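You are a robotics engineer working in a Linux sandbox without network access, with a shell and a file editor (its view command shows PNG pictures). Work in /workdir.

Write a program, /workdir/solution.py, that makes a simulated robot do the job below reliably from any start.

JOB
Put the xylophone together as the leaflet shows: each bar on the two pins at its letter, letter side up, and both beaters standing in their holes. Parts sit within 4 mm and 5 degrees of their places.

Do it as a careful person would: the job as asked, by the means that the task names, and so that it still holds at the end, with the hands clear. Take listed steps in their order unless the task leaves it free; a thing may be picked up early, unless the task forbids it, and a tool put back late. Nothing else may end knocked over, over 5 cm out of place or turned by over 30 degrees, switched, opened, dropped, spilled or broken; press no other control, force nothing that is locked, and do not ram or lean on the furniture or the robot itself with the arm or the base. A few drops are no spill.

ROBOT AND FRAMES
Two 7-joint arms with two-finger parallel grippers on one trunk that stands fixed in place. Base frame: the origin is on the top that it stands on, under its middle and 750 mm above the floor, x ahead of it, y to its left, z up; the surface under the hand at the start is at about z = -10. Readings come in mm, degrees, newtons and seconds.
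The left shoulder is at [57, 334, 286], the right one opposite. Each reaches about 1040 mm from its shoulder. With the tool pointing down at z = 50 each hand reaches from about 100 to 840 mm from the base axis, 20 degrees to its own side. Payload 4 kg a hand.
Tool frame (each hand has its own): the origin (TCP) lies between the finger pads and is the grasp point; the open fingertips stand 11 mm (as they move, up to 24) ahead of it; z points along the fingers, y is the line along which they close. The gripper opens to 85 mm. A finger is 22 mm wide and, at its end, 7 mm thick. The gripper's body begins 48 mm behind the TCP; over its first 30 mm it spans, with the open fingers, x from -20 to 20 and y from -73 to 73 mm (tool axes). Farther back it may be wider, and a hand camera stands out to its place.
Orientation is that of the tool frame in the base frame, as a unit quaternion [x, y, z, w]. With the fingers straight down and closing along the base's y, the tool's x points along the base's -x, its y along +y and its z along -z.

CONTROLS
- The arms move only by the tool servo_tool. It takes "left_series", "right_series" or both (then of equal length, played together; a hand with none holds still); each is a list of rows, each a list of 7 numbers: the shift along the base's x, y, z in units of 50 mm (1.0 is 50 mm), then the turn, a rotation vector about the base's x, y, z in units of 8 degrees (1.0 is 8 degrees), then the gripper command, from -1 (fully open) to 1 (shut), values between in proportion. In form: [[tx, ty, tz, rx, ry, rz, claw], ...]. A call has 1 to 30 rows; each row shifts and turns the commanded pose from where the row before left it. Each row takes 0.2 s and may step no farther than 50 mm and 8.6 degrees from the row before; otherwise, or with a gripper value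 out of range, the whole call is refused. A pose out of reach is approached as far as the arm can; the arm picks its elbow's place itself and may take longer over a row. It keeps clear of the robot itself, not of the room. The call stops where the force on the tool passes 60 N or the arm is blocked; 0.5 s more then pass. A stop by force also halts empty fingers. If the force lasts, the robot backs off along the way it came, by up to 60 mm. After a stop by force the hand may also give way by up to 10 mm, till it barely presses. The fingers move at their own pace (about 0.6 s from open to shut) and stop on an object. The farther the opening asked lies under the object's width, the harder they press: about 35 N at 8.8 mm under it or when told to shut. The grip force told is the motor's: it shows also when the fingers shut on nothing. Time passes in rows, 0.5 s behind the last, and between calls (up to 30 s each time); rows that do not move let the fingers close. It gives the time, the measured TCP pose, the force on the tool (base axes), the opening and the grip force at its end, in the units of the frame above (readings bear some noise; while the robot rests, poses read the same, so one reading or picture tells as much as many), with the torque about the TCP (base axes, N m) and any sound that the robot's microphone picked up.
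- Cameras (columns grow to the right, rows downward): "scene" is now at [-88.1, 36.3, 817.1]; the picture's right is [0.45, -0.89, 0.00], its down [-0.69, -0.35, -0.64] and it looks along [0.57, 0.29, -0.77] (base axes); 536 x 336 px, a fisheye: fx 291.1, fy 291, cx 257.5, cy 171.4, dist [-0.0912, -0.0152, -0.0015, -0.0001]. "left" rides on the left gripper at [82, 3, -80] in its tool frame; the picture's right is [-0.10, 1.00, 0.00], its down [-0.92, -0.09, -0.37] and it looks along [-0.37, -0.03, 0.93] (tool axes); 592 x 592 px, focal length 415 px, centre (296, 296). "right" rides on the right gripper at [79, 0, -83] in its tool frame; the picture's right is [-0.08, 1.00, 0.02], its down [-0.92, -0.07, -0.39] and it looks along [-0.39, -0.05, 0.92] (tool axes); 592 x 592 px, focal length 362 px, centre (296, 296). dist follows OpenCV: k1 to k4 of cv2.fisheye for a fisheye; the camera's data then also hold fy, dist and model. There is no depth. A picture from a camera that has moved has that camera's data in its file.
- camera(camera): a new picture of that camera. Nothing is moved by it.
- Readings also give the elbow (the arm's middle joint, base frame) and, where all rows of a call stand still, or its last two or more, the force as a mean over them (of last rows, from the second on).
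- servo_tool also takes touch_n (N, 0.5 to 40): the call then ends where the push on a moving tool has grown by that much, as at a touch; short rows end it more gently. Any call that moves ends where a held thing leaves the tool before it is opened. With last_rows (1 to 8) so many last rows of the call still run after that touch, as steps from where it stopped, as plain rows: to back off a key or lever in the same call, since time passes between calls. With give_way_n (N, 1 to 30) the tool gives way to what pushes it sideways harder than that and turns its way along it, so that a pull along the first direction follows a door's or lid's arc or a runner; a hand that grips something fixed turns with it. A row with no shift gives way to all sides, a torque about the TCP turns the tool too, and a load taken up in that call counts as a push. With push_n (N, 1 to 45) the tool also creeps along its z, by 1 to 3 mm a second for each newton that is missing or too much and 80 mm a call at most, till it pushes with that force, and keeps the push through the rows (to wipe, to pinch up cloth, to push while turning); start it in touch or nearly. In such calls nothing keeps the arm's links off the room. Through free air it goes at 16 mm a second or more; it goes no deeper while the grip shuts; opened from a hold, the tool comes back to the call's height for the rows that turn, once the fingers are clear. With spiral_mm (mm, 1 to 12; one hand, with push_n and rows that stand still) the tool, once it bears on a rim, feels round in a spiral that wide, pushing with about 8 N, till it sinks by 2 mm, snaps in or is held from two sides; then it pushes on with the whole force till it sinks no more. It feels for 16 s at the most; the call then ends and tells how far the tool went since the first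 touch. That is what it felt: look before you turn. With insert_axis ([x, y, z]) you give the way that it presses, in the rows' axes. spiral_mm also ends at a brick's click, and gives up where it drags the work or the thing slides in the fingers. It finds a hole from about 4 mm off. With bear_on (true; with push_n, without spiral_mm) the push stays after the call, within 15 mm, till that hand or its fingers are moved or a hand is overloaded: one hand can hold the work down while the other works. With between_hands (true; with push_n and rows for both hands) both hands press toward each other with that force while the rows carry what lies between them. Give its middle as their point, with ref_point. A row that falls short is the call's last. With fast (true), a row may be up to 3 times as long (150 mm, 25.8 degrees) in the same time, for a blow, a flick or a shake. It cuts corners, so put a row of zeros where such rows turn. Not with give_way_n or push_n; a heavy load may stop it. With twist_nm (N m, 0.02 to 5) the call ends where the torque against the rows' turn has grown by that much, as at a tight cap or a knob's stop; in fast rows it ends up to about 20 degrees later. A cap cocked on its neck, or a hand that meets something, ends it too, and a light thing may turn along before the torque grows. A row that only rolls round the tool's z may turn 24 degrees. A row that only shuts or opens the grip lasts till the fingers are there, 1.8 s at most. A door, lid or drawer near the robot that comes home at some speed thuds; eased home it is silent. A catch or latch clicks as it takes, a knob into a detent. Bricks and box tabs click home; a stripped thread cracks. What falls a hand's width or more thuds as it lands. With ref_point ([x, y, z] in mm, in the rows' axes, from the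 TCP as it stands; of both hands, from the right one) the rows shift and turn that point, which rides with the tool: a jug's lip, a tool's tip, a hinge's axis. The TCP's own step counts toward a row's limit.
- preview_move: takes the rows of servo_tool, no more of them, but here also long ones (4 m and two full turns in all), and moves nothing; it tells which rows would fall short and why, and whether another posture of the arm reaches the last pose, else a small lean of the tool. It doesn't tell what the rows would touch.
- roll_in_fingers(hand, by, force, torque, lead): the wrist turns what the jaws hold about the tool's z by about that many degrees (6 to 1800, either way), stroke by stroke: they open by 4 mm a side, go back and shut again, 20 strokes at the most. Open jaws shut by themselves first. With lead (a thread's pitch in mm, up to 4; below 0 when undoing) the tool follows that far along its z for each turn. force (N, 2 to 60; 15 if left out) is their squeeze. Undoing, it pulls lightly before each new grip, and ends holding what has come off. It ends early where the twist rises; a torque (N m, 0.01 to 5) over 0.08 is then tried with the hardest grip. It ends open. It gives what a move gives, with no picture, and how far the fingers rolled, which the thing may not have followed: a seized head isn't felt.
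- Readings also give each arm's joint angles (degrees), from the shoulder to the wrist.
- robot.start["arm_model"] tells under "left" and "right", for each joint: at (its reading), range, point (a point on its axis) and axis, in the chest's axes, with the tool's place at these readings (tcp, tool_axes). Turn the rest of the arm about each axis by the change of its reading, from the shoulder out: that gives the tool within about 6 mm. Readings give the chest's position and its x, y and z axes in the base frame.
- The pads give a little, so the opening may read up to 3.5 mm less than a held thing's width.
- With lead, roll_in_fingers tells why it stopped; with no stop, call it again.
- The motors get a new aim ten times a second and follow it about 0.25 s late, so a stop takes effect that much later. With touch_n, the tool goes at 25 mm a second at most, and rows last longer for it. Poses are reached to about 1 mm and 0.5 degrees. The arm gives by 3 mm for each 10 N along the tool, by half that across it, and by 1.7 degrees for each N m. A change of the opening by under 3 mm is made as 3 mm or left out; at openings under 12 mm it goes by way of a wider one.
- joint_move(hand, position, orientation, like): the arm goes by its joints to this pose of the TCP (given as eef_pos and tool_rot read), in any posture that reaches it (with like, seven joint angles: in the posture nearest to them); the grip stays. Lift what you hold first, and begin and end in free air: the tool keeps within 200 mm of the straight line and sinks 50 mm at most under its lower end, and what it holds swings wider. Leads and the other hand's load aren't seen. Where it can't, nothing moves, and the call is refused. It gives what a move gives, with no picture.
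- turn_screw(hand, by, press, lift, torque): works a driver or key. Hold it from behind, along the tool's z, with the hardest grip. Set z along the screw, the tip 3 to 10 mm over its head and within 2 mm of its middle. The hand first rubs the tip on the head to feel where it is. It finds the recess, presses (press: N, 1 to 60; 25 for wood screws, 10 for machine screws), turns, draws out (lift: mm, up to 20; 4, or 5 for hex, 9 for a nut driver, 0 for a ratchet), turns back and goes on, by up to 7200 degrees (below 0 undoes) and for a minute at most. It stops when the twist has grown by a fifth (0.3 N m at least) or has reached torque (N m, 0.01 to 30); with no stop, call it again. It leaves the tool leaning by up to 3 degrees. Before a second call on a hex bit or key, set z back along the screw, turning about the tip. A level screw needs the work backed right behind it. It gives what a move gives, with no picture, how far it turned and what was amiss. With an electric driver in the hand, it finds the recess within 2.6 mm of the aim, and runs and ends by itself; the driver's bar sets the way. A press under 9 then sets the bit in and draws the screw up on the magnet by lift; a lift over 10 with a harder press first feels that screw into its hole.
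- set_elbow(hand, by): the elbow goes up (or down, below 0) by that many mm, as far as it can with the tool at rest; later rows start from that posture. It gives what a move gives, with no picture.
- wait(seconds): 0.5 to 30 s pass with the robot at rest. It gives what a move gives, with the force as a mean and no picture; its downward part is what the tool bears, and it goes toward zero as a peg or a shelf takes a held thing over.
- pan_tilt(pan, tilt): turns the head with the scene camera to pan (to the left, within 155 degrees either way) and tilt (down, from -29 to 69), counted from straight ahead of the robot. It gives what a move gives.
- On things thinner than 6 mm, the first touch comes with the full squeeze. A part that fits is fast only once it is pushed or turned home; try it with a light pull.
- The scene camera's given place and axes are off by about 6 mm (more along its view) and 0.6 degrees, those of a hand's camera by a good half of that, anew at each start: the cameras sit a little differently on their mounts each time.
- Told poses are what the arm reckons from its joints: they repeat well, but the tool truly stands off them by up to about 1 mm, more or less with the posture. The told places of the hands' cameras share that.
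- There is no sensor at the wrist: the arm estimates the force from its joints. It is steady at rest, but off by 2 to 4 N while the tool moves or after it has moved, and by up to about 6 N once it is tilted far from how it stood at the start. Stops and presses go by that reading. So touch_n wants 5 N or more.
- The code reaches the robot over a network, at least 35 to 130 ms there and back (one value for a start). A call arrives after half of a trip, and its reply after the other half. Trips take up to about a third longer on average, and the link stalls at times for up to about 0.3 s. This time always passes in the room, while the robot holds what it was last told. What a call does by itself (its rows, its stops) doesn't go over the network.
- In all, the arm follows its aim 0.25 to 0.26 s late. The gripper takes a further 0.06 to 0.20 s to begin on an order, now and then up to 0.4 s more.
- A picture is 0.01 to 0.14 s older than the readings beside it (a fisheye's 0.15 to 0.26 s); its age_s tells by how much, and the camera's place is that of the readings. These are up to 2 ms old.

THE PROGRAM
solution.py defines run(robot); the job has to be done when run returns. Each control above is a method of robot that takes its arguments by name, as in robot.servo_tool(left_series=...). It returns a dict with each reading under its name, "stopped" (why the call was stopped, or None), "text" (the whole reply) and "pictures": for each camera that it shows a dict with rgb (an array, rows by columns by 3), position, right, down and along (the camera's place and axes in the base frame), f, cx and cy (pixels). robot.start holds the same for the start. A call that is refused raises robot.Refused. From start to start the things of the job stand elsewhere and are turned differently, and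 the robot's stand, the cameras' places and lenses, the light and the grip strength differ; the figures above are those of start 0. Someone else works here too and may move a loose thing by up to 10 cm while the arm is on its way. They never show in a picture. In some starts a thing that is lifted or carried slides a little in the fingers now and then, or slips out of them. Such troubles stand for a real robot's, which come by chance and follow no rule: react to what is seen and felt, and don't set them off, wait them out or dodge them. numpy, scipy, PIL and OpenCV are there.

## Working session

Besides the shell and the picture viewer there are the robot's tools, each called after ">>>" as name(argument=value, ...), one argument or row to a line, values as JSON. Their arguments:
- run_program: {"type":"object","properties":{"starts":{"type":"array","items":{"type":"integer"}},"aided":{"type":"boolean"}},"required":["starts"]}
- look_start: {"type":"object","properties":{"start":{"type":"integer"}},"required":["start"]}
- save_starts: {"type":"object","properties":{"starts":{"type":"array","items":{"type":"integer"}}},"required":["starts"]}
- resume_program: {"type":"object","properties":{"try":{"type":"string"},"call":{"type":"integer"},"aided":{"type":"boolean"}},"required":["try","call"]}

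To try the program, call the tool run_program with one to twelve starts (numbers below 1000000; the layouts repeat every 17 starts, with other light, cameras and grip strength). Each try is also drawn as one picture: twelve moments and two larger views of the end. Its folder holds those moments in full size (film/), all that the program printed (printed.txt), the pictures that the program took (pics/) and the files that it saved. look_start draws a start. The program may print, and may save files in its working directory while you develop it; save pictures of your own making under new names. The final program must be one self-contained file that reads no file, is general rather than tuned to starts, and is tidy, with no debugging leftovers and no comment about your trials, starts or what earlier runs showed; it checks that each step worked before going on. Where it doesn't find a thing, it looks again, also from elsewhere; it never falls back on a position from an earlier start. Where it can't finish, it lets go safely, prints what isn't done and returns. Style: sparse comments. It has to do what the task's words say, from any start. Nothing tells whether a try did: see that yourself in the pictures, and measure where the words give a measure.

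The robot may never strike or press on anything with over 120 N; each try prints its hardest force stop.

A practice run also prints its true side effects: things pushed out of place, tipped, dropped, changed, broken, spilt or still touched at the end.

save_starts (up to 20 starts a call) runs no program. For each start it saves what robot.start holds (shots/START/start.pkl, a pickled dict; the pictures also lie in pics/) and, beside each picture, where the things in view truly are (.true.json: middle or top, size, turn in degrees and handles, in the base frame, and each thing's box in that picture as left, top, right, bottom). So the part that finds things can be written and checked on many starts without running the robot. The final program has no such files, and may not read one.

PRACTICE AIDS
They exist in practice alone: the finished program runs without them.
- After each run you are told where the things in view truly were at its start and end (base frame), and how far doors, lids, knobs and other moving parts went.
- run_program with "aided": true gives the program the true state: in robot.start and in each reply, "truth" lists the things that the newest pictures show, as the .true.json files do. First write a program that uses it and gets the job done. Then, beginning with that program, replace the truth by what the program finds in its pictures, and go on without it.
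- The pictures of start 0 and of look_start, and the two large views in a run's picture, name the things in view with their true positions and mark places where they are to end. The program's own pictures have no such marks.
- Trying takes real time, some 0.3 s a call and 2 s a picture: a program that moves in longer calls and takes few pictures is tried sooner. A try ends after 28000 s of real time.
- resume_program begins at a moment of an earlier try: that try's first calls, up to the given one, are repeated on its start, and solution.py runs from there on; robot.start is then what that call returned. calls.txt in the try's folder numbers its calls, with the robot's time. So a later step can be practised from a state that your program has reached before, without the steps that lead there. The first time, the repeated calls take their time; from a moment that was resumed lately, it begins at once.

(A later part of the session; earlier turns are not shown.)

```bash
cd /workdir && sed -n 1,470p solution.py
```

```text
"""Puts the xylophone together in the leaflet's order: the bars from C to g, then the beaters."""
import copy
import itertools
from contextlib import suppress

import cv2
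import numpy as np
from scipy.optimize import differential_evolution
from scipy.spatial.transform import Rotation

# The kit at its nominal size, in mm; its actual scale is measured. The frame's x runs from C to g,
# its y from the letters to the beater block, and its z up from the table.
NOTES = "CDEFGAHcdefg"
BAR_LENGTH = 204.0 - 8.0 * np.arange(12)
HOLE_OFFSET = 0.276 * BAR_LENGTH
BAR_WIDTH, BAR_HEIGHT, HOLE_RADIUS = 25.0, 14.0, 3.5
SLOT_X, SLOT_Y = 34.0 * (np.arange(12) - 5.5), 8.5
BOARD_X, BOARD_Y, BOARD_TOP = 220.5, 118.0, 16.0
RAIL_FOOT, RAIL_CROWN, RAIL_TOP = 9.2, 8.0, 38.3
PIN_RADIUS, PIN_TOP, SEAT = 2.25, 69.0, 42.0
BLOCK_X, BLOCK_Y, BLOCK_TOP = (104.7, 215.3), (89.4, 115.6), 52.4
SOCKETS = np.array([[130.0, 102.5, BLOCK_TOP], [190.0, 102.5, BLOCK_TOP]])
LETTERS = np.c_[SLOT_X + [-0.7, -0.3, -0.4, -0.7, -0.5, 0.1, -0.2, -0.6, 0.3, -0.5, -0.4, -0.4],
                -107.4 + np.array([0, 0, -0.2, 0.8, -0.3, -1.7, 0, -2.6, -1.1, -2.5, 0.3, 0.3]),
                np.full(12, BOARD_TOP)]
BALL_RADIUS, SHAFT_RADIUS, SHAFT_LENGTH, SOCKET_RADIUS, SOCKET_DEPTH = 12.0, 5.0, 162.0, 6.0, 30.0
REST_BOXES = (([-55, -36, 0], [-45, 36, 21]), ([45, -36, 0], [55, 36, 21]), ([-50, -8, 0], [50, 8, 4]))
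LEAFLET_WIDTH, LEAFLET_HEIGHT, LEAFLET_DEPTH, LEAFLET_SLOPE = 419.0, 264.0, 192.0, 0.58
TABLE_HALF, TABLE_DEPTH, RAILING_TOP = 690.0, 740.0, 220.0

SIDE = {"left": 1, "right": -1}
UPPER_ARM, FOREARM, WRIST_TO_TCP, FINGERTIP = 420.8, 314.4, 309.5, 24.0
NOTCH = 1.35 * BALL_RADIUS
UP = np.array([0.0, 0.0, 1.0])


class Trouble(Exception):
    """A step did not work."""


class NotFound(Trouble):
    """A thing is nowhere to be seen."""


class NoWay(Trouble):
    """A hand cannot get to a pose."""


def first(results):
    return next(filter(None, results), None)


# ---------------------------------------------------------------- geometry

def unit(v):
    return v / np.maximum(np.linalg.norm(v, axis=-1, keepdims=True), 1e-9)


def wrap(angle):
    return (angle + 180) % 360 - 180


def heading(v):
    return np.degrees(np.arctan2(v[1], v[0]))


def turn(rotvec):
    return Rotation.from_rotvec(rotvec, degrees=True).as_matrix()


def turn_between(start, end):
    return Rotation.from_matrix(end @ start.T).as_rotvec(degrees=True)


def pointing(yaw, lean=0.0):
    """Fingers down with the camera on the side `yaw`; `lean` swings them toward that side."""
    return Rotation.from_euler("ZYX", [yaw, -lean, 180], degrees=True).as_matrix()


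def tilt_and_yaw(R):
    """The turn about a level axis and the yaw for which R is turn(tilt) @ pointing(yaw)."""
    tilt = unit(np.cross(R[:, 2], UP)) * np.degrees(np.arccos(np.clip(-R[2, 2], -1, 1)))
    return tilt, heading(turn(-tilt) @ R[:, 0])


def lattice(xs, ys, zs):
    return np.stack(np.meshgrid(xs, ys, zs, indexing="ij"), -1).astype(float)


def points(xs, ys, zs):
    return lattice(xs, ys, zs).reshape(-1, 3)


def circle(count):
    angle = np.linspace(0, 2 * np.pi, count, endpoint=False)
    return np.c_[np.cos(angle), np.sin(angle), np.zeros(count)]


def box_distance(P, low, high):
    beyond = np.maximum(np.array(low) - P, P - np.array(high))
    return np.linalg.norm(np.maximum(beyond, 0), axis=-1) + np.minimum(beyond.max(-1), 0)


class Pose:
    """Place, orientation and scale of a thing; calling it maps the thing's points outward."""

    def __init__(self, p, R, scale=1.0):
        self.p, self.R, self.scale = np.array(p, float), R, scale

    def __call__(self, P):
        return self.scale * np.asarray(P, float) @ self.R.T + self.p

    def __matmul__(self, other):
        return Pose(self(other.p), self.R @ other.R, self.scale * other.scale)

    def inverse(self):
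        return Pose(-self.p @ self.R / self.scale, self.R.T, 1 / self.scale)

    def shifted(self, by):
        return Pose(self.p + by, self.R, self.scale)

    def nudged(self, x):
        """Shifted by x[:3] and turned by x[3:6] in its own axes."""
        return Pose(self.p + self.R @ x[:3], self.R @ turn(x[3:6]), self.scale)


def apart(one, other, P):
    return np.linalg.norm(one(P) - other(P), axis=-1).max()


def robust_step(residuals, x, sigma, spread):
    """One Gauss-Newton step with a Cauchy loss and a prior of zero, give or take `sigma`."""
    r = residuals(x)
    J = np.stack([(residuals(x + 1e-4 * e) - r) / 1e-4 for e in np.eye(len(x))], 1)
    weight, prior = 1 / (1 + (r / spread) ** 2), (2 / np.asarray(sigma, float)) ** 2
    return x - np.linalg.solve(J.T @ (J * weight[:, None]) + np.diag(prior), J.T @ (r * weight) + prior * x)


# ---------------------------------------------------------------- pictures

def sample(image, pixels, mode=cv2.INTER_LINEAR):
    flat = np.asarray(pixels, np.float32).reshape(-1, 2)
    padded = np.pad(flat, ((0, 1024 - len(flat) % 1024), (0, 0))).reshape(-1, 1024, 2)
    values = cv2.remap(image, padded, None, mode, borderMode=cv2.BORDER_REPLICATE)
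    return values.reshape((-1,) + image.shape[2:])[:len(flat)].reshape(pixels.shape[:-1] + image.shape[2:])


def ramp(value, width):
    return np.clip(value / width, -1, 1)


class Camera:
    """The measured error of a camera's mount, and the levels that tell bars and board from the table in its colours."""

    def __init__(self, name):
        self.name, self.mount, self.wood, self.green = name, np.zeros(6), None, None


class View:
    """A picture with the pose from which it was taken."""

    def __init__(self, source, data):
        self.source, self.rgb, self.dist = source, data["rgb"].astype(np.float32), data.get("dist")
        axes = Rotation.from_matrix(np.c_[data["right"], data["down"], data["along"]]).as_matrix()
        self.told = Pose(data["position"], axes)
        self.camera = self.told.nudged(source.mount)
        self.focal = np.array([data["f"], data.get("fy", data["f"])])
        self.centre = np.array([data["cx"], data["cy"]]) - 0.5
        self.smooth = cv2.GaussianBlur(self.rgb, (0, 0), 1.0)
        r, g, b = cv2.split(self.smooth + 5)
        self.light = self.rgb.mean(2)
        self.green_excess = g - r
        self.redness, self.yellowness = np.log(r / g), np.log(g / b)
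        self.warmth = self.redness + 0.4 * self.yellowness
        self.tones = np.dstack([np.log(r + g + b) / 2, 2 * self.redness, 2 * self.yellowness])

    def green_level(self, board):
        """The redness below which a pixel counts as green, from points of which a good part lie on the board."""
        q = self.project(board)
        return np.percentile(sample(self.redness, q[self.shows(q)]), 8) + 0.22 if self.shows(q).any() else -9

    def wooden(self, pixels):
        return sample(self.warmth, pixels) > self.source.wood

    def wood_excess(self):
        """High on the bars, and near or below zero on all else, in shade or in light."""
        return self.smooth[..., 0] - self.smooth[..., 1] * np.exp(self.source.wood - 0.2)

    def wood_light(self):
        """Lower in a bar's holes than on its face, whether they are dark or something shows through them."""
        return np.clip(5 * self.wood_excess(), 0.4 * self.smooth[..., 0], self.smooth[..., 0])

    def ground(self, z, step, count):
        """A square lattice on the level z, where the camera looks."""
        middle = self.camera.p + self.camera.R[:, 2] * (self.camera.p[2] - z)
        span = step * np.arange(-count, count + 1)
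        return lattice(middle[0] + span, middle[1] + span, z)[:, :, 0]

    def project(self, P, camera=None):
        camera = camera or self.camera
        q = (P - camera.p) @ camera.R
        if self.dist is None:
            return q[..., :2] / np.maximum(q[..., 2:], 1.0) * self.focal + self.centre
        angle = np.arctan2(np.hypot(q[..., :1], q[..., 1:2]), q[..., 2:])
        bent = angle * np.polyval([*self.dist[::-1], 1], angle ** 2)
        return unit(q[..., :2]) * bent * self.focal + self.centre

    def ray(self, pixel):
        return unit(self.camera.R @ np.r_[(pixel - self.centre) / self.focal, 1.0])

    def shows(self, pixels, margin=5):
        return ((pixels > margin) & (pixels < np.array(self.light.shape[::-1]) - 1 - margin)).all(-1)

    def read(self, image, P):
        return sample(image, self.project(P))

    def edges(self, image, pose, outline, reach):
        """Where `image` rises (or, in colour, changes) most steeply across each (point, tangent, outward) of an outline."""
        P, tangent, outward = outline
        q = self.project(pose(P))
        n = unit((self.project(pose(P + 0.1 * tangent)) - q)[:, ::-1] * [1, -1])
        n *= np.sign(((self.project(pose(P + 0.1 * outward)) - q) * n).sum(1, keepdims=True))
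        offsets = np.arange(-reach - 1, reach + 1.01, 0.5)
        profile = sample(image, q[:, None] + n[:, None] * offsets[:, None], cv2.INTER_CUBIC)
        slope = profile[:, 2:] - profile[:, :-2]
        slope = np.linalg.norm(slope, axis=2) if image.ndim == 3 else slope
        before, here, after = slope[:, :-2], slope[:, 1:-1], slope[:, 2:]
        peaks = np.where((here > before) & (here >= after), here, 0)
        best = np.arange(len(q)), peaks.argmax(1)
        fine = 0.25 * (before - after)[best] / np.minimum((before - 2 * here + after)[best], -1e-6)
        found = q + n * (offsets[best[1] + 2] + np.clip(fine, -0.5, 0.5))[:, None]
        return found, n, peaks[best] * self.shows(found) * self.shows(q)


class Match:
    """Points of a thing, in groups, with the pixels at which a view shows them and the directions in which those are sure."""

    def __init__(self, view):
        self.view, self.groups = view, []

    def add(self, model, pixels, normals, good):
        self.groups.append(np.c_[model, pixels, normals][good])

    def errors(self, group, pose, camera=None):
        return ((self.view.project(pose(group[:, :3]), camera) - group[:, 3:5]) * group[:, 5:]).sum(1)

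    def residuals(self, pose, camera=None):
        return self.errors(np.vstack(self.groups), pose, camera)

    def support(self, pose):
        return [int((np.abs(self.errors(group, pose)) < 1.3).sum()) for group in self.groups]


def segment(start, end, outward, count):
    start, end = np.array(start, float), np.array(end, float)
    return np.stack([np.linspace(start, end, count), np.tile(unit(end - start), (count, 1)),
                     np.tile(outward, (count, 1))])


def search_on_table(score, model, table, area, yaw_ranges, scales):
    """The best score of the model's points among upright poses within these bounds, and that pose."""
    def cost(x):
        R = turn(np.outer(x[2], UP)) * x[3][:, None, None]
        return -score(model @ R.transpose(0, 2, 1) + np.c_[x[0], x[1], np.full(x.shape[1], table)][:, None])

    best = min((differential_evolution(cost, [*area, yaws, scales], popsize=40, maxiter=70, tol=1e-3, seed=0, polish=False,
                                       vectorized=True, updating="deferred") for yaws in yaw_ranges), key=lambda found: found.fun)
    return -best.fun, Pose([*best.x[:2], table], turn(best.x[2] * UP), best.x[3])


# ---------------------------------------------------------------- frame and leaflet

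def rail_point(k, side, z):
    return np.array([SLOT_X[0] + 34.0 * k, SLOT_Y + side * (HOLE_OFFSET[0] - 2.208 * k), z])


def spot_frame(view, table, yaws, scales):
    """Rough pose of the frame from its pattern of green, and how well that matches (up to 1)."""
    slots = np.linspace(0, 11, 16)
    green = np.vstack([points(np.linspace(-212, 212, 20), [-92, SLOT_Y], BOARD_TOP),
                       points(np.linspace(-212, 85, 16), [92, 110], BOARD_TOP),
                       points(SLOT_X + 17, -111, BOARD_TOP), points([-213, 213], [-105, -80, 0, 15], BOARD_TOP)])
    other = np.vstack([[rail_point(k, side, 30) for k in slots for side in (1, -1)],
                       points(np.linspace(115, 205, 8), 102, 45),
                       points(np.linspace(-212, 212, 16), [-130, 130], 8),
                       points([-233, 233], np.linspace(-110, 110, 9), 8)])
    level = view.green_level(points(np.arange(120, 460, 12), np.arange(-360, 360, 12), table))

    def score(P):
        q = view.project(P)
        seen = ramp(level - sample(view.redness, q), 0.1) * view.shows(q)
        return (seen[:, :len(green)].mean(1) - seen[:, len(green):].mean(1)) / 2

    return search_on_table(score, np.vstack([green, other]), table, [(130, 480), (-330, 330)], yaws, scales)


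def spot_leaflet(view, frame):
    """Pose of the middle of the leaflet's lower edge: its paper is less warm than what lies around."""
    along, rise = np.linspace(-0.46, 0.46, 12), np.linspace(0.06, 0.94, 9)

    def border(gap):
        flat = np.vstack([points(along, [-1.4 * gap, 1 + 1.4 * gap], 0), points([-0.5 - gap, 0.5 + gap], rise, 0)])
        return flat[:, [0, 1, 1]] * [LEAFLET_WIDTH, LEAFLET_HEIGHT * LEAFLET_SLOPE, LEAFLET_HEIGHT]

    def score(P):
        warmth = view.read(view.redness + view.yellowness, P).reshape(len(P), 4, -1)
        paper = np.median(warmth[:, :2], axis=(1, 2), keepdims=True)
        warm = ramp(warmth - paper - 0.1, 0.1)
        return (warm[:, 2:] - warm[:, :2]).mean((1, 2)) / 2

    x, y, table = frame.p
    return search_on_table(score, np.vstack([border(gap) for gap in (-0.05, -0.012, 0.015, 0.05)]), table,
                           [(x + 60, x + 400), (y - 240, y + 240)], [(-125, -55)], (0.85, 1.15))


def frame_outline(eye, filled):
    """The frame's edges against its green board, as seen from `eye` in the frame's own axes."""
    parts = []
    for side in (1, -1):
        if eye[1] * side < BOARD_Y:
            parts.append(segment([-212, side * BOARD_Y, BOARD_TOP], [212, side * BOARD_Y, BOARD_TOP], [0, -side, 0], 16))
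        if eye[0] * side < BOARD_X:
            parts.append(segment([side * BOARD_X, -110, BOARD_TOP], [side * BOARD_X, 85, BOARD_TOP], [-side, 0, 0], 12))
        for flank in (1, -1):
            beside = (eye[1] - rail_point((eye[0] - SLOT_X[0]) / 34, side, 0)[1]) * flank
            if not -25 < beside < 15:
                half, z = (RAIL_FOOT, BOARD_TOP) if beside > 0 else (RAIL_CROWN, RAIL_TOP)
                out = np.array([0, flank, 0])
                parts.append(segment(rail_point(-0.3, side, z) + half * out, rail_point(11.3, side, z) + half * out, out, 80))
        for k in set(range(12)) - set(filled):
            sight = rail_point(k, side, RAIL_TOP) - eye
            lowest = RAIL_TOP - 9 * sight[2] / max(abs(sight[1]), 1)
            across = unit(np.cross(UP, sight))
            for out in (across, -across) if lowest < 58 else ():
                parts.append(segment(rail_point(k, side, lowest) + PIN_RADIUS * out,
                                     rail_point(k, side, 63) + PIN_RADIUS * out, out, 5))
    z = BOARD_TOP if eye[0] < BLOCK_X[0] else BLOCK_TOP
    parts.append(segment([BLOCK_X[0], 94, z], [BLOCK_X[0], 112, z], [-1, 0, 0], 8))
    z = BOARD_TOP if eye[1] < BLOCK_Y[0] else BLOCK_TOP
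    parts.append(segment([110, BLOCK_Y[0], z], [200, BLOCK_Y[0], z], [0, -1, 0], 20))
    return np.concatenate(parts, 1)


def find_mark(view, pose, at, dark):
    """Pixel of the middle of the dark hole or light letter near a point of a level face, or None."""
    steps = np.linspace(-14, 14, 81)
    patch = at + lattice(steps, steps, 0)[:, :, 0]
    q = view.project(pose(patch))
    if not view.shows(q, 0).all():
        return None
    image = sample(view.light, q, cv2.INTER_CUBIC) * (-1 if dark else 1)
    ground, peak = np.median(image[:, 20:-20]), np.percentile(image[15:-15, 20:-20], 97)
    above = image - ground - (0.5 if dark else 0.3) * (peak - ground)
    _, labels, stats, _ = cv2.connectedComponentsWithStats((above > 0).astype(np.uint8))
    inside = (stats[:, :2] > 0).all(1) & (stats[:, :2] + stats[:, 2:4] < 81).all(1) & (stats[:, 4] > 15)
    blob = inside[labels]
    if peak - ground < 25 or blob.sum() < (570 if dark else 200):
        return None
    return view.project(pose(np.average(patch[blob], 0, None if dark else above[blob])))


def board_green(view, frame):
    return view.green_level(frame(points(np.arange(-210, 211, 10), np.arange(-110, 111, 10), BOARD_TOP)))


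class FrameMatch(Match):
    """Edges, letters and sockets of the frame found in a view near where they are expected."""

    def __init__(self, view, frame, reach, filled=()):
        super().__init__(view)
        outline = frame_outline(frame.inverse()(view.camera.p), filled)
        found, n, strength = view.edges(view.green_excess, frame, outline, reach)
        outer, inner = sample(view.redness, np.stack([found + 3 * n, found - 2.5 * n]))
        self.add(outline[0], found, n, (strength > 2.5) & (outer < view.source.green) & (inner > view.source.green))
        for at in np.vstack([LETTERS, SOCKETS]):
            pixel = find_mark(view, frame, at, dark=at[2] > BOARD_TOP)
            if pixel is not None:
                self.add([at, at], [pixel, pixel], 2.5 * np.eye(2), [True, True])


def fit_socket(view, frame, socket):
    """The frame, shifted so that this socket's rim lies where the view shows it; None if it isn't seen."""
    def shifted(x):
        return frame.shifted(frame.R @ x)

    outline = np.stack([SOCKETS[socket] + SOCKET_RADIUS * circle(40), np.cross(UP, circle(40)), circle(40)])
    shifts = points(np.arange(-7, 7.1), np.arange(-7, 7.1), 0)
    inner, outer = (view.read(view.light, frame(outline[0] + by * outline[2] + shifts[:, None])) + 5 for by in (-2, 2))
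    x = shifts[ramp(1 - inner / outer, 0.3).mean(1).argmax()]
    for reach in (4, 3, 2):
        found, n, strength = view.edges(view.light, shifted(x), outline, reach)
        match = Match(view)
        match.add(outline[0], found, n, strength > 4)
        x = robust_step(lambda y: match.residuals(shifted(y)), x, [10, 10, 0.01], reach / 3)
    return shifted(x) if match.support(shifted(x))[0] >= 22 else None


def slid(frame, x):
    return frame.nudged(np.r_[x[:3], 0, 0, x[3]])


def calibrate(views, frame, reaches):
    """Fits the frame's pose and scale together with the mounts of both hand cameras; also returns the least support."""
    def unpack(x):
        fitted = slid(frame, x)
        fitted.scale += x[4] / 100
        mounts = dict(zip(sources, x[5:17].reshape(2, 6)))
        return fitted, mounts, [v.told.nudged(mounts[v.source] + own) for v, own in zip(views, x[17:].reshape(-1, 6))]

    def residuals(x):
        fitted, _, cameras = unpack(x)
        return np.concatenate([match.residuals(fitted, camera) for match, camera in zip(matches, cameras)])

    sources = list(dict.fromkeys(view.source for view in views))
    sigma = [30, 30, 30, 10, 10] + [3, 3, 10, 0.4, 0.4, 0.4] * 2 + ([0.25] * 3 + [0.03] * 3) * len(views)
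    x, fitted = np.zeros(len(sigma)), frame
    x[5:17] = np.concatenate([source.mount for source in sources])
    for reach in reaches:
        matches = [FrameMatch(view, fitted, reach) for view in views]
        x = robust_step(residuals, x, sigma, reach / 3)
        fitted, mounts, cameras = unpack(x)
        for view, camera in zip(views, cameras):
            view.camera, view.source.mount = camera, mounts[view.source]
    return fitted, min(sum(match.support(fitted)) for match in matches)


def refit_frame(view, frame, filled, doubt):
    """The frame as one view shows it, up to about `doubt` mm from `frame`, and the fit's support."""
    x = np.zeros(4)
    for reach in np.ceil(np.geomspace(3 * doubt, 2, 7)):
        match = FrameMatch(view, slid(frame, x), reach, filled)
        x = robust_step(lambda y: match.residuals(slid(frame, y)), x, [doubt, doubt, 0.6, doubt / 5], reach / 3)
    return slid(frame, x), sum(match.support(slid(frame, x)))


# ---------------------------------------------------------------- bars
# A bar's own axes: origin in the middle of its lettered face, x along it, z out of that face.

def holes_of(k):
    return points([-HOLE_OFFSET[k], HOLE_OFFSET[k]], 0, -BAR_HEIGHT)


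def bar_corners(k, margin, count=2):
    half = np.array([BAR_LENGTH[k], BAR_WIDTH, BAR_HEIGHT]) / 2 + margin
    return points(np.linspace(-1, 1, count), [-1, 1], [-1, 1]) * half - BAR_HEIGHT / 2 * UP


def rolled(quarters):
    """A bar's pose from the middle of its uppermost face when it has rolled by so many quarter turns."""
    height = BAR_WIDTH if quarters % 2 else BAR_HEIGHT
    return Pose(-height / 2 * UP, turn([90 * quarters, 0, 0])) @ Pose(BAR_HEIGHT / 2 * UP, np.eye(3))


def table_warmth(view, frame):
    P = frame(points(np.r_[-480:-240:12, 240:480:12], np.arange(-150, 150, 12), 0))
    q = view.project(P)
    q = q[view.shows(q)]
    light = sample(view.light, q)
    return np.median(sample(view.warmth, q[light >= np.median(light)]))


def find_holes(view, z, scale):
    """Points on the level z where a small dark disc lies in bar-coloured wood."""
    step = 0.5 if view.camera.p[2] - z < 260 else 0.9
    plane = view.ground(z, step, 450)
    q = view.project(plane)
    red = sample(view.rgb[..., 0], q, cv2.INTER_CUBIC) + 8
    soft = cv2.GaussianBlur(red, (0, 0), 1.2 / step)
    radius = int(round(7 * scale / step))
    ring = cv2.circle(np.zeros((2 * radius + 1,) * 2, np.uint8), (radius, radius), radius, 1)
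```

```bash
cd /workdir && sed -n 470,960p solution.py
```

```text
    ring = cv2.circle(np.zeros((2 * radius + 1,) * 2, np.uint8), (radius, radius), radius, 1)
    depth = 1 - soft / cv2.erode(soft, ring)
    wooden = cv2.erode((view.wooden(q) & view.shows(q, 1)).astype(np.uint8), ring, borderValue=0)
    holes = []
    for i, j in np.argwhere((depth > 0.2) & (wooden > 0) & (depth == cv2.dilate(depth, np.ones_like(ring)))):
        box = np.s_[i - radius:i + radius + 1, j - radius:j + radius + 1]
        around = np.median(red[box][ring > 0])
        near = np.linalg.norm(plane[box] - plane[i, j], axis=2) < 6.5 * scale
        weight = np.clip((around - red[box]) / (around - soft[i, j]) - 0.3, 0, 0.3) * near
        holes.append(np.average(plane[box].reshape(-1, 3), 0, weight.ravel()))
    return holes


def bar_likeness(view, bar, k):
    """Share of the face that has the bars' colour, and share of the surroundings that has not."""
    half = BAR_LENGTH[k] / 2
    face = points(np.linspace(3 - half, half - 3, 30), [-10, 0, 10], 0)
    plain = (face[:, 1] != 0) | ((np.abs(face[:, 0]) > 13) & (np.abs(np.abs(face[:, 0]) - HOLE_OFFSET[k]) > 6))
    q = view.project(bar(face[plain]))
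    seen = view.shows(q)
    if seen.mean() < 0.7:
        return 0.0, 0.0
    around = np.vstack([points(np.linspace(-half, half, 10), [-16, 16], 0), points([-half - 4, half + 4], [-8, -4, 0, 4, 8], 0)])
    outside = view.wooden(view.project(bar(around))) & view.wooden(view.project(bar(around - BAR_HEIGHT * UP)))
    return view.wooden(q[seen]).mean(), 1 - outside.mean()


def shows_letter(view, bar):
    patch = view.read(view.light, bar(points(np.linspace(-14, 14, 40), np.linspace(-9, 9, 26), 0)))
    return np.percentile(patch, 97) > 1.25 * np.median(patch) + 5


def find_bars(view, z, scale):
    """The bars that lie level with their upper face at z, by note; the spacing of the holes tells it."""
    holes, pairs = find_holes(view, z, scale), []
    for (i, a), (j, b) in itertools.combinations(enumerate(holes), 2):
        misfit = np.abs(np.linalg.norm(b - a) / scale - 2 * HOLE_OFFSET)
        k = int(misfit.argmin())
        if misfit[k] < 1.7:
            bar = Pose((a + b) / 2, turn(heading(b - a) * UP), scale)
            face, around = bar_likeness(view, bar, k)
            if face > 0.85 and around > 0.5:
                pairs.append((face + around, {i, j}, k, bar))
    bars, used = {}, set()
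    for _, ends, k, bar in sorted(pairs, key=lambda pair: -pair[0]):
        if not ends & used and k not in bars:
            bars[k] = bar
            used |= ends
    return bars


def bar_outline(k, eye):
    """Edges of a bar against its surroundings as seen from `eye` in its own axes, and its holes' rims."""
    half = np.array([BAR_LENGTH[k], BAR_WIDTH, BAR_HEIGHT]) / 2
    middle, axes, edges = -half[2] * UP, np.eye(3), []
    for (i, j), a, b in itertools.product(((1, 2), (0, 2)), (1, -1), (1, -1)):
        facing = [sign * (eye - middle)[axis] > half[axis] for axis, sign in ((i, a), (j, b))]
        if facing[0] != facing[1]:
            corner, run = middle + a * half * axes[i] + b * half * axes[j], (half - 2.5) * axes[1 - i]
            edges.append(segment(corner - run, corner + run, a * axes[i] + b * axes[j], 60 if i else 10))
    rim, z = circle(32), 0 if eye[2] > 0 else -BAR_HEIGHT
    rims = [np.stack([rim * HOLE_RADIUS + [x, 0, z], np.cross(UP, rim), rim]) for x in (HOLE_OFFSET[k], -HOLE_OFFSET[k])]
    return np.concatenate(edges, 1), np.concatenate(rims, 1)


class BarMatch(Match):
    """Edges and hole rims of a bar found in a view near where they are expected."""

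    def __init__(self, view, bar, k, reach):
        super().__init__(view)
        border, rims = bar_outline(k, bar.inverse()(view.camera.p))
        found, n, strength = view.edges(-view.wood_excess(), bar, border, reach)
        inner, outer = sample(view.warmth, np.stack([found - 3 * n, found + 3 * n]))
        self.add(border[0], found, n, (strength > 1.5) & (inner > np.maximum(view.source.wood, outer + 0.1)))
        light = view.wood_light()
        found, n, strength = view.edges(light, bar, rims, reach)
        inner, outer = sample(light, np.stack([found - 2.5 * n, found + 2.5 * n]))
        self.add(rims[0], found, n, (strength > 2) & (inner < 0.75 * outer))


def fit_bar(views, bar, k, sigma, reaches, x=(0,) * 6):
    """The bar as the views show it near this pose, and how many points on its edges and on its rims bear that out."""
    x = np.array(x, float)
    for reach in reaches:
        matches = [BarMatch(view, bar.nudged(x), k, reach) for view in views]
        x = robust_step(lambda y: np.concatenate([match.residuals(bar.nudged(y)) for match in matches]), x, sigma, reach / 3)
    support = np.sum([match.support(bar.nudged(x)) for match in matches], 0)
    return bar.nudged(x), *support


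def backing(fit):
    _, border, rims = fit
    return border + 2 * rims


def fit_held_bar(view, expected, k):
    """The bar between the jaws, where it may have slid or swung; None if it isn't seen."""
    hole = np.array([HOLE_OFFSET[k], 0, 0])
    along = np.linspace(-35, 55, 14)
    model = np.vstack([hole + 2 * circle(8), hole + 5.5 * circle(8), 2 * circle(8) - hole, 6 * circle(8) - hole,
                       points(along, [-11, 11], 0), points(along, [-14.5, 14.5], 0)])
    slips = points(np.arange(-30, 30.1, 1.5), np.arange(-10, 6.1, 2), np.arange(-30, 30.1, 2))
    P = model @ turn(slips[:, 2:] * [0, 1, 0]).transpose(0, 2, 1) + (slips[:, [0, 0, 1]] * [1, 0, 1])[:, None]
    q = view.project(expected(P))
    light = sample(view.wood_light(), q[:, :32]).reshape(-1, 2, 2, 8) + 8
    holes = ramp(1 - light[:, :, 0] / light[:, :, 1], 0.35) * view.shows(q[:, :32], 0).reshape(-1, 2, 2, 8).all(2)
    wooden = ramp(sample(view.warmth, q[:, 32:]) - view.source.wood - 0.1, 0.15).reshape(-1, 2, 28).mean(2)
    score = holes.mean(2) @ [1, 0.5] + (wooden[:, 0] - wooden[:, 1]) / 2 - np.abs(slips) @ [0.002, 0.004, 0.003]
    bar, border, rims = max((fit_bar([view], expected, k, [20, 2, 10, 0.3, 20, 2], (10, 8, 6, 4, 3, 3), [x, 0, z, 0, swing, 0])
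                             for x, z, swing in (slips[score.argmax()], 0 * UP)), key=backing)
    return bar if border >= 30 and rims >= 14 else None


def fit_seated_bar(view, slot, k):
    bar, border, rims = fit_bar([view], slot, k, [1.5, 1.5, 1, 0.1, 0.5, 1.5], (7, 5, 3, 2))
    return bar if border + rims >= 40 and apart(bar, slot, holes_of(k)) < 4.5 else None


def is_seated(view, slot, k):
    bar = fit_seated_bar(view, slot, k)
    return bar and bar_likeness(view, bar, k)[0] > 0.8 and shows_letter(view, bar)


def spare_wood(view, known):
    """A map of the bars' colour; it counts half within the `known` boxes and where it runs out of the picture, as walls do."""
    spare = np.ones(view.warmth.shape, np.uint8)
    for corners in known:
        cv2.fillConvexPoly(spare, cv2.convexHull(view.project(corners).round().astype(np.int32)), 0)
    wooden = cv2.morphologyEx((view.warmth > view.source.wood).astype(np.uint8), cv2.MORPH_CLOSE, np.ones((7, 7)))
    labels = cv2.connectedComponents(wooden * spare)[1]
    spare[np.isin(labels, np.r_[labels[[0, -1]].ravel(), labels[:, [0, -1]].ravel()])] = 0
    return cv2.GaussianBlur(wooden * (1 + spare) / np.float32(2), (0, 0), 1.2)


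def spot_stray_bar(views, k, place, scale, known):
    """Rough pose of a bar that lies anyhow near a place on the table: it covers spare wood in all views."""
    def wood(P):
        pixels = [view.project(P) for view in views]
        return np.mean([sample(image, q) * view.shows(q) for view, image, q in zip(views, images, pixels)], 0) ** 2

    def cost(x):
        R = Rotation.from_euler("ZYX", x[3:].T, degrees=True).as_matrix()
        P = model @ R.transpose(0, 2, 1) + x[:3].T[:, None]
        return -(wood(place + P) * (P[..., 2] > 0)).mean(1)

    images, model = [spare_wood(view, known) for view in views], scale * (bar_corners(k, -1.5, 14) + BAR_HEIGHT / 2 * UP)
    cells = points(np.arange(-180, 181, 4), np.arange(-180, 181, 4), np.arange(7, 85, 5))
    hits = cells[np.argsort(wood(place + cells))[-600:]]
    random = np.random.default_rng(0)
    a, b = random.choice(hits, (2, 300))
    guesses = np.c_[(a + b) / 2, heading((b - a).T), random.uniform(-10, 10, 300), random.uniform(-45, 135, 300)]
    best = differential_evolution(cost, [(-220, 220), (-220, 220), (5, 90), (-200, 200), (-40, 40), (-60, 150)], init=guesses,
                                  maxiter=150, tol=1e-3, seed=0, polish=False, vectorized=True, updating="deferred")
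    middle = Pose(place + best.x[:3], Rotation.from_euler("ZYX", best.x[3:], degrees=True).as_matrix(), scale)
    return middle @ Pose(BAR_HEIGHT / 2 * UP, np.eye(3)) if -best.fun > 0.3 else None


def fit_stray_bar(views, rough, k):
    """The exact pose of a bar that lies anyhow, lettered face and all; None if the views don't bear it out."""
    roll = heading(rough.R[2, [2, 1]]) / 90
    guesses = [rough @ Pose(-7 * UP, turn([90 * quarters, 0, 0])) @ Pose(7 * UP, np.eye(3)) for quarters in (0, -roll, 1 - roll)]
    bar, border, rims = max((fit_bar(views, guess, k, [5, 5, 5, 15, 5, 5], (8, 6, 4, 3, 2, 2)) for guess in guesses), key=backing)
    facing = [unit(view.camera.p - bar.p) @ bar.R[:, 2] for view in views]
    best = np.abs(facing).argmax()
    bar = bar if facing[best] > 0 else bar @ rolled(2)
    bar = bar if shows_letter(views[best], bar) else bar @ rolled(2)
    return bar if border + rims >= 80 * len(views) else None


def refit_stray_bar(view, expected, k):
    bar, border, rims = fit_bar([view], expected, k, [3, 3, 3, 0.5, 0.5, 0.5], (12, 8, 5, 3))
    return bar if border + rims >= 35 else None


# ---------------------------------------------------------------- beaters
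# A beater's own axes: origin in the middle of its ball, x from the tip to the ball.

CROWN, TIP = points([BALL_RADIUS, -SHAFT_LENGTH], 0, 0)


def beater_pose(ball, axis, scale):
    across = unit(np.cross(UP, axis))
    return Pose(ball, np.c_[unit(axis), across, np.cross(unit(axis), across)], scale)


def ball_outline(middle, radius, eye, count):
    sight = unit(eye - middle)
    across = unit(np.cross(sight, [1, 0, 0]))
    sine = radius / np.linalg.norm(eye - middle)
    outward = circle(count)[:, :2] @ [across, np.cross(sight, across)] * np.sqrt(max(1 - sine ** 2, 0)) + sine * sight
    return np.stack([middle + radius * outward, np.cross(sight, outward), outward])


def shaft_outline(eye):
    sight = unit(eye * [0, 1, 1])
    sine = SHAFT_RADIUS / max(np.hypot(*eye[1:]), SHAFT_RADIUS)
    sides = [sine * sight + side * np.sqrt(1 - sine ** 2) * np.cross(sight, [1, 0, 0]) for side in (1, -1)]
    return np.concatenate([segment(0.97 * TIP + SHAFT_RADIUS * out, 0.12 * TIP + SHAFT_RADIUS * out, out, 40) for out in sides], 1)


def tip_outline(eye):
    """The end of the shaft is bevelled; of the bevel's two rims, the one that stands out farther is seen."""
    _, tangent, outward = ball_outline(TIP, 0, eye, 48)
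    radial = unit(outward * [0, 1, 1])
    end, shoulder_rim = TIP + 3.5 * radial, TIP + [2.5, 0, 0] + SHAFT_RADIUS * radial
    P = np.where(((end - shoulder_rim) * outward).sum(1, keepdims=True) > 0, end, shoulder_rim)
    return np.stack([P, tangent, outward])[:, outward[:, 0] < 0.6 * outward[:, 0].min()]


class BeaterMatch(Match):
    """Outlines of a beater's ball, shaft and tip found in a view near where they are expected."""

    def __init__(self, view, beater, reach):
        super().__init__(view)
        eye = beater.inverse()(view.camera.p)
        ball = ball_outline(0 * UP, BALL_RADIUS, eye, 40)
        found, n, strength = view.edges(view.rgb, beater, ball, reach)
        inner, outer = sample(view.redness, np.stack([0.8 * found + 0.2 * view.project(beater.p) - n, found + 3 * n]))
        self.add(ball[0], found, n, (strength > 2.5) & (inner > outer + 0.12))
        own = np.median(view.read(view.tones, beater(np.linspace(0.2 * TIP, 0.95 * TIP, 30))), 0)
        for outline, faintest in ((shaft_outline(eye), 0.018), (tip_outline(eye), 0.06)):
            found, n, strength = view.edges(view.tones, beater, outline, reach)
            unlike = np.abs(sample(view.tones, found - 2.5 * n) - own)
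            self.add(outline[0], found, n, (strength > faintest) & (unlike < [0.6, 0.7, 0.6]).all(1))


def fit_beater(views, beater, sigma, reaches, needed):
    """The beater's pose that suits the views best; None unless each shows enough of its ball, shaft and tip."""
    x = np.zeros(6)
    for reach in reaches:
        matches = [BeaterMatch(view, beater.nudged(x), reach) for view in views]
        x = robust_step(lambda y: np.concatenate([match.residuals(beater.nudged(y)) for match in matches]), x, sigma, reach / 3)
    support = np.min([match.support(beater.nudged(x)) for match in matches], 0)
    return beater.nudged(x) if (support >= needed).all() else None


def find_balls(view, z):
    """Points on the level z where a round spot is much redder than its surroundings."""
    plane = view.ground(z, 1.5, 270)
    q = view.project(plane)
    redness = sample(view.redness, q)
    ring = cv2.circle(np.zeros((25, 25), np.float32), (12, 12), 12, 1)
    disc = cv2.getStructuringElement(cv2.MORPH_ELLIPSE, (9, 9))
    contrast = (cv2.erode(redness, disc) - cv2.filter2D(redness, -1, ring / ring.sum())) * view.shows(q, 10)
    for i, j in np.argwhere((contrast > 0.3) & (contrast == cv2.dilate(contrast, np.ones((21, 21))))):
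        ball = plane[i, j]
        level = np.median(view.read(view.redness, ball + 5 * circle(12))) - min(contrast[i, j] / 2, 0.35)
        for _ in range(3):
            ball = np.average(plane, (0, 1), np.dstack([(np.linalg.norm(plane - ball, axis=2) < 17) & (redness > level)] * 3) + 1e-12)
        if (view.read(view.redness, ball + 20 * circle(36)) > level).mean() < 0.35:
            yield ball


def shaft_axes(view, ball, scale):
    """The likeliest directions of a pale shaft that ends in the ball: the tone steps sharply at both its sides."""
    axes = circle(540)
    line = ball - axes[:, None] * np.linspace(22, 145, 25)[:, None] * scale
    strip = line[:, :, None] + np.cross(UP, axes)[:, None, None] * np.linspace(-8.25, 8.25, 12)[:, None]
    steps = np.linalg.norm(ramp(np.diff(view.read(view.tones, strip), axis=2), 0.15).mean(1), axis=2)
    score = steps[:, :4].max(1) * steps[:, -4:].max(1)
    above = view.read(view.tones, line) - np.median(view.read(view.tones, ball + 7 * circle(12)), 0)
    pale = ((above[..., 0] > -0.1) & (above[..., 1] < -0.9)).mean(1) > 0.7
    peaks = np.flatnonzero(pale & (score == np.max([np.roll(score * pale, by) for by in range(-4, 5)], 0)))
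    return axes[peaks[np.argsort(-score[peaks])[:3]]]


def beater_with(view, ball, scale):
    """The lying beater that this ball belongs to, or None."""
    return first(fit_beater([view], beater_pose(ball, axis, scale), [6, 6, 6, 0.01, 3, 4], (6, 5, 4, 3, 2, 2), (22, 58, 0))
                 for axis in shaft_axes(view, ball, scale))


def fit_lying_beater(views, seen, eye):
    """The beater from two views; `seen` is from one, taken at `eye`, which leaves its height and slope open."""
    def raised(point, by):
        return point + by * (eye - point) / (eye - point)[2]

    rises = sorted(itertools.product((0, -12, 12), range(-60, 61, 12)), key=np.linalg.norm)
    guesses = (beater_pose(raised(seen.p, ball), raised(seen.p, ball) - raised(seen(TIP), tip), seen.scale) for ball, tip in rises)
    fitted = first(fit_beater(views, guess, [10, 10, 10, 0.01, 6, 6], (10, 8, 6, 4, 3, 2, 2), (20, 50, 0)) for guess in guesses)
    return fitted and beater_pose(fitted.p, fitted.R[:, 0], fitted.scale)


def fit_held_beater(view, expected, grip):
    """The beater between the jaws, where it may have slid along or swung about the point `grip`."""
    def slipped(along, angle):
        R = turn(angle * expected.R[:, 1])
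        return Pose(grip + R @ (expected([along, 0, 0]) - grip), R @ expected.R, expected.scale)

    slips = sorted(itertools.product(range(-24, 25, 6), range(-24, 25, 4)), key=np.linalg.norm)
    with_tip = first(fit_beater([view], slipped(*slip), [5, 0.7, 5, 0.01, 5, 0.7], (16, 10, 6, 4, 3), (18, 20, 8)) for slip in slips)
    return with_tip or fit_beater([view], expected, [5, 0.7, 1, 0.01, 0.1, 0.7], (16, 10, 6, 4, 3), (25, 20, 0))


def fit_standing_ball(view, place):
    """The standing beater whose ball the view shows near that of `place`, or None."""
    rim, shifts = ball_outline(0 * UP, BALL_RADIUS, place.inverse()(view.camera.p), 24)[0], points(*[np.arange(-20, 21, 2)] * 2, 0)
    inner, outer = (view.read(view.redness, place(size * rim) + shifts[:, None]) for size in (0.75, 1.2))
    score = ramp(inner - outer, 0.4).mean(1)
    guess = place.shifted(shifts[score.argmax()])
    return fit_beater([view], guess, [0.3, 6, 6, 0.01, 3, 3], (8, 6, 4, 3), (22, 0, 0)) if score.max() > 0.55 else None


def spot_rest(view, near, frame):
    """Pose of the beaters' rest, which is darker and browner than the table, or None if it isn't near that point."""
    own = np.vstack([points([-52, -48, 48, 52], np.linspace(-33, 33, 10), 12), points(np.linspace(-40, 40, 8), [-5, 5], 4)])
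    around = np.vstack([points([-62, 62], np.linspace(-33, 33, 8), 7), points([-50, 50], [-42, 42], 7),
                        points([-37, 37], [-32, -24, -16, 16, 24, 32], 7), points([-24, -8, 8, 24], [-12, 12], 2)])
    brown = view.tones @ np.float32([-0.7, 0.5, 0.5])
    plain = view.project(near + points(np.arange(-90, 91, 6), np.arange(-90, 91, 6), 0))
    light = sample(view.light, plain)
    level = np.median(sample(brown, plain[light >= np.median(light)])) + 0.38

    def score(P):
        q = view.project(P)
        seen = ramp(sample(brown, q) - level, 0.15) * view.shows(q)
        return (seen[:, :len(own)].mean(1) - seen[:, len(own):].mean(1)) / 2

    likeness, rest = search_on_table(score, np.vstack([own, around]), frame.p[2], near[:2, None] + [-75, 75],
                                     [(0, 60), (60, 120), (120, 180)], (frame.scale, frame.scale + 0.001))
    return rest if likeness > 0.5 else None


# ---------------------------------------------------------------- reach and clearance

def shoulder(name):
    return np.array([60.0, 330.0 * SIDE[name], 286.0])


def nearer_hand(point):
    return "left" if point[1] > 0 else "right"


def opposite(name):
    return "right" if name == "left" else "left"


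def wrist_of(name, tool):
    return tool([0, 0, -WRIST_TO_TCP]) - shoulder(name)


def upright_joints(name, tool):
    """Joint angles that reach the pose with the elbow straight up, or None."""
    wrist = wrist_of(name, tool)
    span, out = np.linalg.norm(wrist), np.hypot(*wrist[:2])
    if not 252 < span < 728 or out < 170:
        return None
    elbow = np.degrees(np.arccos((span ** 2 - UPPER_ARM ** 2 - FOREARM ** 2) / (2 * UPPER_ARM * FOREARM)))
    lift = np.degrees(np.arctan2(out, wrist[2]) - np.arccos((span ** 2 + UPPER_ARM ** 2 - FOREARM ** 2) / (2 * span * UPPER_ARM)))
    rest = (turn(heading(wrist) * UP) @ turn([0, lift + elbow, 0])).T @ tool.R
    twist = wrap(2 * heading(rest[:, 2])) / 2
    rest = turn(-twist * UP) @ rest
    bend, spin = heading(rest[[2, 0], 2]), heading(-rest[1, [1, 0]])
    side = SIDE[name]
    return np.array([-side * heading(wrist), lift, 0, elbow, side * twist, bend, side * spin]) if abs(bend) < 112 else None


def strain(name, tool):
    """How awkward the pose is for the arm; infinite where it is out of reach."""
    joints = upright_joints(name, tool)
    if joints is None or joints[0] > 97:
        return np.inf
    excess = np.array([abs(joints[6]) - 120, joints[3] - 138, 35 - joints[3], abs(joints[4]) - 30,
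                       15 - joints[5], joints[5] - 98, joints[0] - 80])
    return np.maximum(excess, 0) @ [0.25, 1.5, 1.0, 0.2, 1.0, 1.0, 3.0]


def within_reach(name, tool):
    """The pose, shifted along the arm's plane as far as the elbow's range asks for."""
    wrist = wrist_of(name, tool)
    out = np.hypot(*wrist[:2])
    nearest, farthest = (np.sqrt(max(span ** 2 - wrist[2] ** 2, 190 ** 2)) for span in (256, 726))
    return tool.shifted(unit(wrist * [1, 1, 0]) * (np.clip(out, nearest, farthest) - out))


def hand_spheres(opening):
    """The hand as rows of x, y, z and radius in tool axes; the first four are the fingertips."""
    half = opening / 2
    quarter = np.array([[7.5, half + 3.5, 20.5, 3.5], [4, half + 6.5, 8, 6], [5, half + 7, -8, 7],
                        [8, half + 22, -26, 11], [8, half / 2 + 41, -46, 13], [8, half / 4 + 51, -67, 15]])
    body = [[0, 0, -105, 42], [-42, 0, -98, 26], [86, 0, -98, 24], [58, 28, -152, 30], [58, -28, -152, 30],
            [0, 0, -155, 50], [0, 0, -205, 52], [0, 0, -255, 55], [0, 0, -310, 70]]
    mirrored = quarter[:, None] * [[1, 1, 1, 1], [1, -1, 1, 1], [-1, 1, 1, 1], [-1, -1, 1, 1]]
    return np.vstack([mirrored.reshape(-1, 4), body])


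def rod_distance(P, a, b):
    t = np.clip((P - a) @ (b - a) / ((b - a) @ (b - a)), 0, 1)
    return np.linalg.norm(P - a - t[..., None] * (b - a), axis=-1)


def bar_distance(P, bar, k):
    half = np.array([BAR_LENGTH[k], BAR_WIDTH, 0]) / 2
    return box_distance(bar.inverse()(P), -half - BAR_HEIGHT * UP, half) * bar.scale


class Table:
    """What is known to stand and lie on the table."""

    def __init__(self, frame, leaflet):
        self.frame, self.leaflet, self.middle = frame, leaflet, frame.p[1]
        self.loose, self.seated = {}, set()
        self.beaters, self.standing, self.upright, self.rest = [], set(), set(), None
        self.offsets, self.misses = np.zeros((2, 3)), []

    def forget(self, thing):
        self.loose = {k: bar for k, bar in self.loose.items() if bar is not thing}
        self.beaters = [beater for beater in self.beaters if beater is not thing]

    def slot(self, k, yaw=90):
        return self.frame @ Pose([SLOT_X[k], SLOT_Y, SEAT + BAR_HEIGHT], turn(yaw * UP))

    def socket(self, i):
        return self.frame @ Pose(SOCKETS[i] + (SHAFT_LENGTH - SOCKET_DEPTH) * UP, turn([0, -90, 0]))

    def ball(self, i):
        return self.socket(i).p + self.offsets[i]

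    def lies_flat(self, bar):
        heights = self.frame.inverse()(bar(points([-50, 50], [-12, 12], 0)))[:, 2]
        return bar.R[2, 2] > 0 and np.abs(heights - BAR_HEIGHT).max() < 2.5

    def woodwork(self):
        """Corners of the known things that may have a bar's colour."""
        rails = [np.vstack([rail_point(k, side, 0) + points(0, [-11, 11], [BOARD_TOP, SEAT]) for k in (-0.8, 11.8)]) for side in (1, -1)]
        bars = [*self.loose.items(), *((k, self.slot(k)) for k in self.seated)]
        leaflet = self.leaflet(points([-LEAFLET_WIDTH / 2, LEAFLET_WIDTH / 2], [0, 200], 0)[:, [0, 1, 1]] * [1, LEAFLET_SLOPE, 1])
        block = points(BLOCK_X, BLOCK_Y, [BOARD_TOP, BLOCK_TOP])
        return [leaflet, *map(self.frame, rails + [block]), *(bar(bar_corners(k, 1.5)) for k, bar in bars)]

    def frame_distance(self, P):
        Q = self.frame.inverse()(P)
        off_rail = np.abs(Q[..., 1] - SLOT_Y) - HOLE_OFFSET[0] + 2.208 * (Q[..., 0] - SLOT_X[0]) / 34
        on_rail = np.stack([Q[..., 0], off_rail, Q[..., 2]], -1)
        parts = [box_distance(Q, [-BOARD_X - 1, -BOARD_Y - 1, 0], [BOARD_X + 1, BOARD_Y + 1, BOARD_TOP]),
                 box_distance(Q, [BLOCK_X[0], BLOCK_Y[0], 0], [BLOCK_X[1], BLOCK_Y[1], BLOCK_TOP]),
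                 box_distance(on_rail, [-212, -RAIL_FOOT, 0], [212, RAIL_FOOT, SEAT])]
        on_rail[..., 0] -= SLOT_X[np.clip(np.round(Q[..., 0] / 34 + 5.5), 0, 11).astype(int)]
        parts.append(rod_distance(on_rail, 0 * UP, PIN_TOP * UP) - PIN_RADIUS)
        return np.min([np.min(parts, 0) * self.frame.scale, *(bar_distance(P, self.slot(k), k) for k in self.seated)], 0)

    def landing(self, eye, ball):
        """Where a ball lies that seems to be at `ball`: there, or on the xylophone if that is in the line of sight."""
        sight = np.linspace(eye, ball, 200)
        free = self.frame_distance(sight)
        return sight[np.flatnonzero(free[:np.argmax(free < 3)] > BALL_RADIUS)[-1]] if free.min() < 3 else ball

    def hides(self, eye, P):
        """Whether a standing beater's ball is in the line of sight to one of the points."""
        return any(rod_distance(self.ball(i), point, eye) < 22 for i in self.standing for point in P)

    def distance(self, P, but=None):
        """From each point to the nearest thing, not counting the table top and the thing `but`."""
        Q = self.leaflet.inverse()(P)
        before_face = (Q[..., 2] * LEAFLET_SLOPE - Q[..., 1]) / np.hypot(1, LEAFLET_SLOPE)
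        box = box_distance(Q, [-LEAFLET_WIDTH / 2, 0, 0], [LEAFLET_WIDTH / 2, LEAFLET_DEPTH, LEAFLET_HEIGHT])
        parts = [self.frame_distance(P), np.maximum(before_face, box) * self.leaflet.scale - 12]
        parts += [TABLE_DEPTH - P[..., 0], np.maximum(TABLE_HALF - np.abs(P[..., 1] - self.middle), P[..., 2] - RAILING_TOP)]
        parts += [np.linalg.norm(P[..., :2] - post[:2], axis=-1) - 50 for post in (UP, *map(shoulder, SIDE))]
        parts += [rod_distance(P, self.frame(SOCKETS[i]), self.ball(i)) - BALL_RADIUS * self.frame.scale for i in self.standing]
        parts += [bar_distance(P, bar, k) for k, bar in self.loose.items() if bar is not but]
        if self.rest:
            parts += [box_distance(self.rest.inverse()(P), *box) * self.rest.scale - 2 for box in REST_BOXES]
        for beater in self.beaters:
            if beater is not but:
                parts.append(rod_distance(P, beater.p, beater([-SHAFT_LENGTH, 0, 0])) - SHAFT_RADIUS * beater.scale)
                parts.append(np.linalg.norm(P - beater.p, axis=-1) - BALL_RADIUS * beater.scale)
        return np.min(parts, 0)

    def gaps(self, tools, spheres, but=None):
        """Free space round each sphere at each pose of the tool."""
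        P = np.array([tool(spheres[:, :3]) for tool in tools])
        return self.distance(P, but) - spheres[:, 3]


# ---------------------------------------------------------------- arms

class Rig:
    """The robot with its latest readings."""

    def __init__(self, robot):
        self.robot, self.readings = robot, robot.start
        self.cameras = {name: Camera(name) for name in ("scene", *SIDE)}

    def call(self, control, **arguments):
        try:
            self.readings = getattr(self.robot, control)(**arguments)
        except self.robot.Refused as refusal:
            raise Trouble(f"{control} was refused: {refusal}") from refusal
        return self.readings["stopped"]
```

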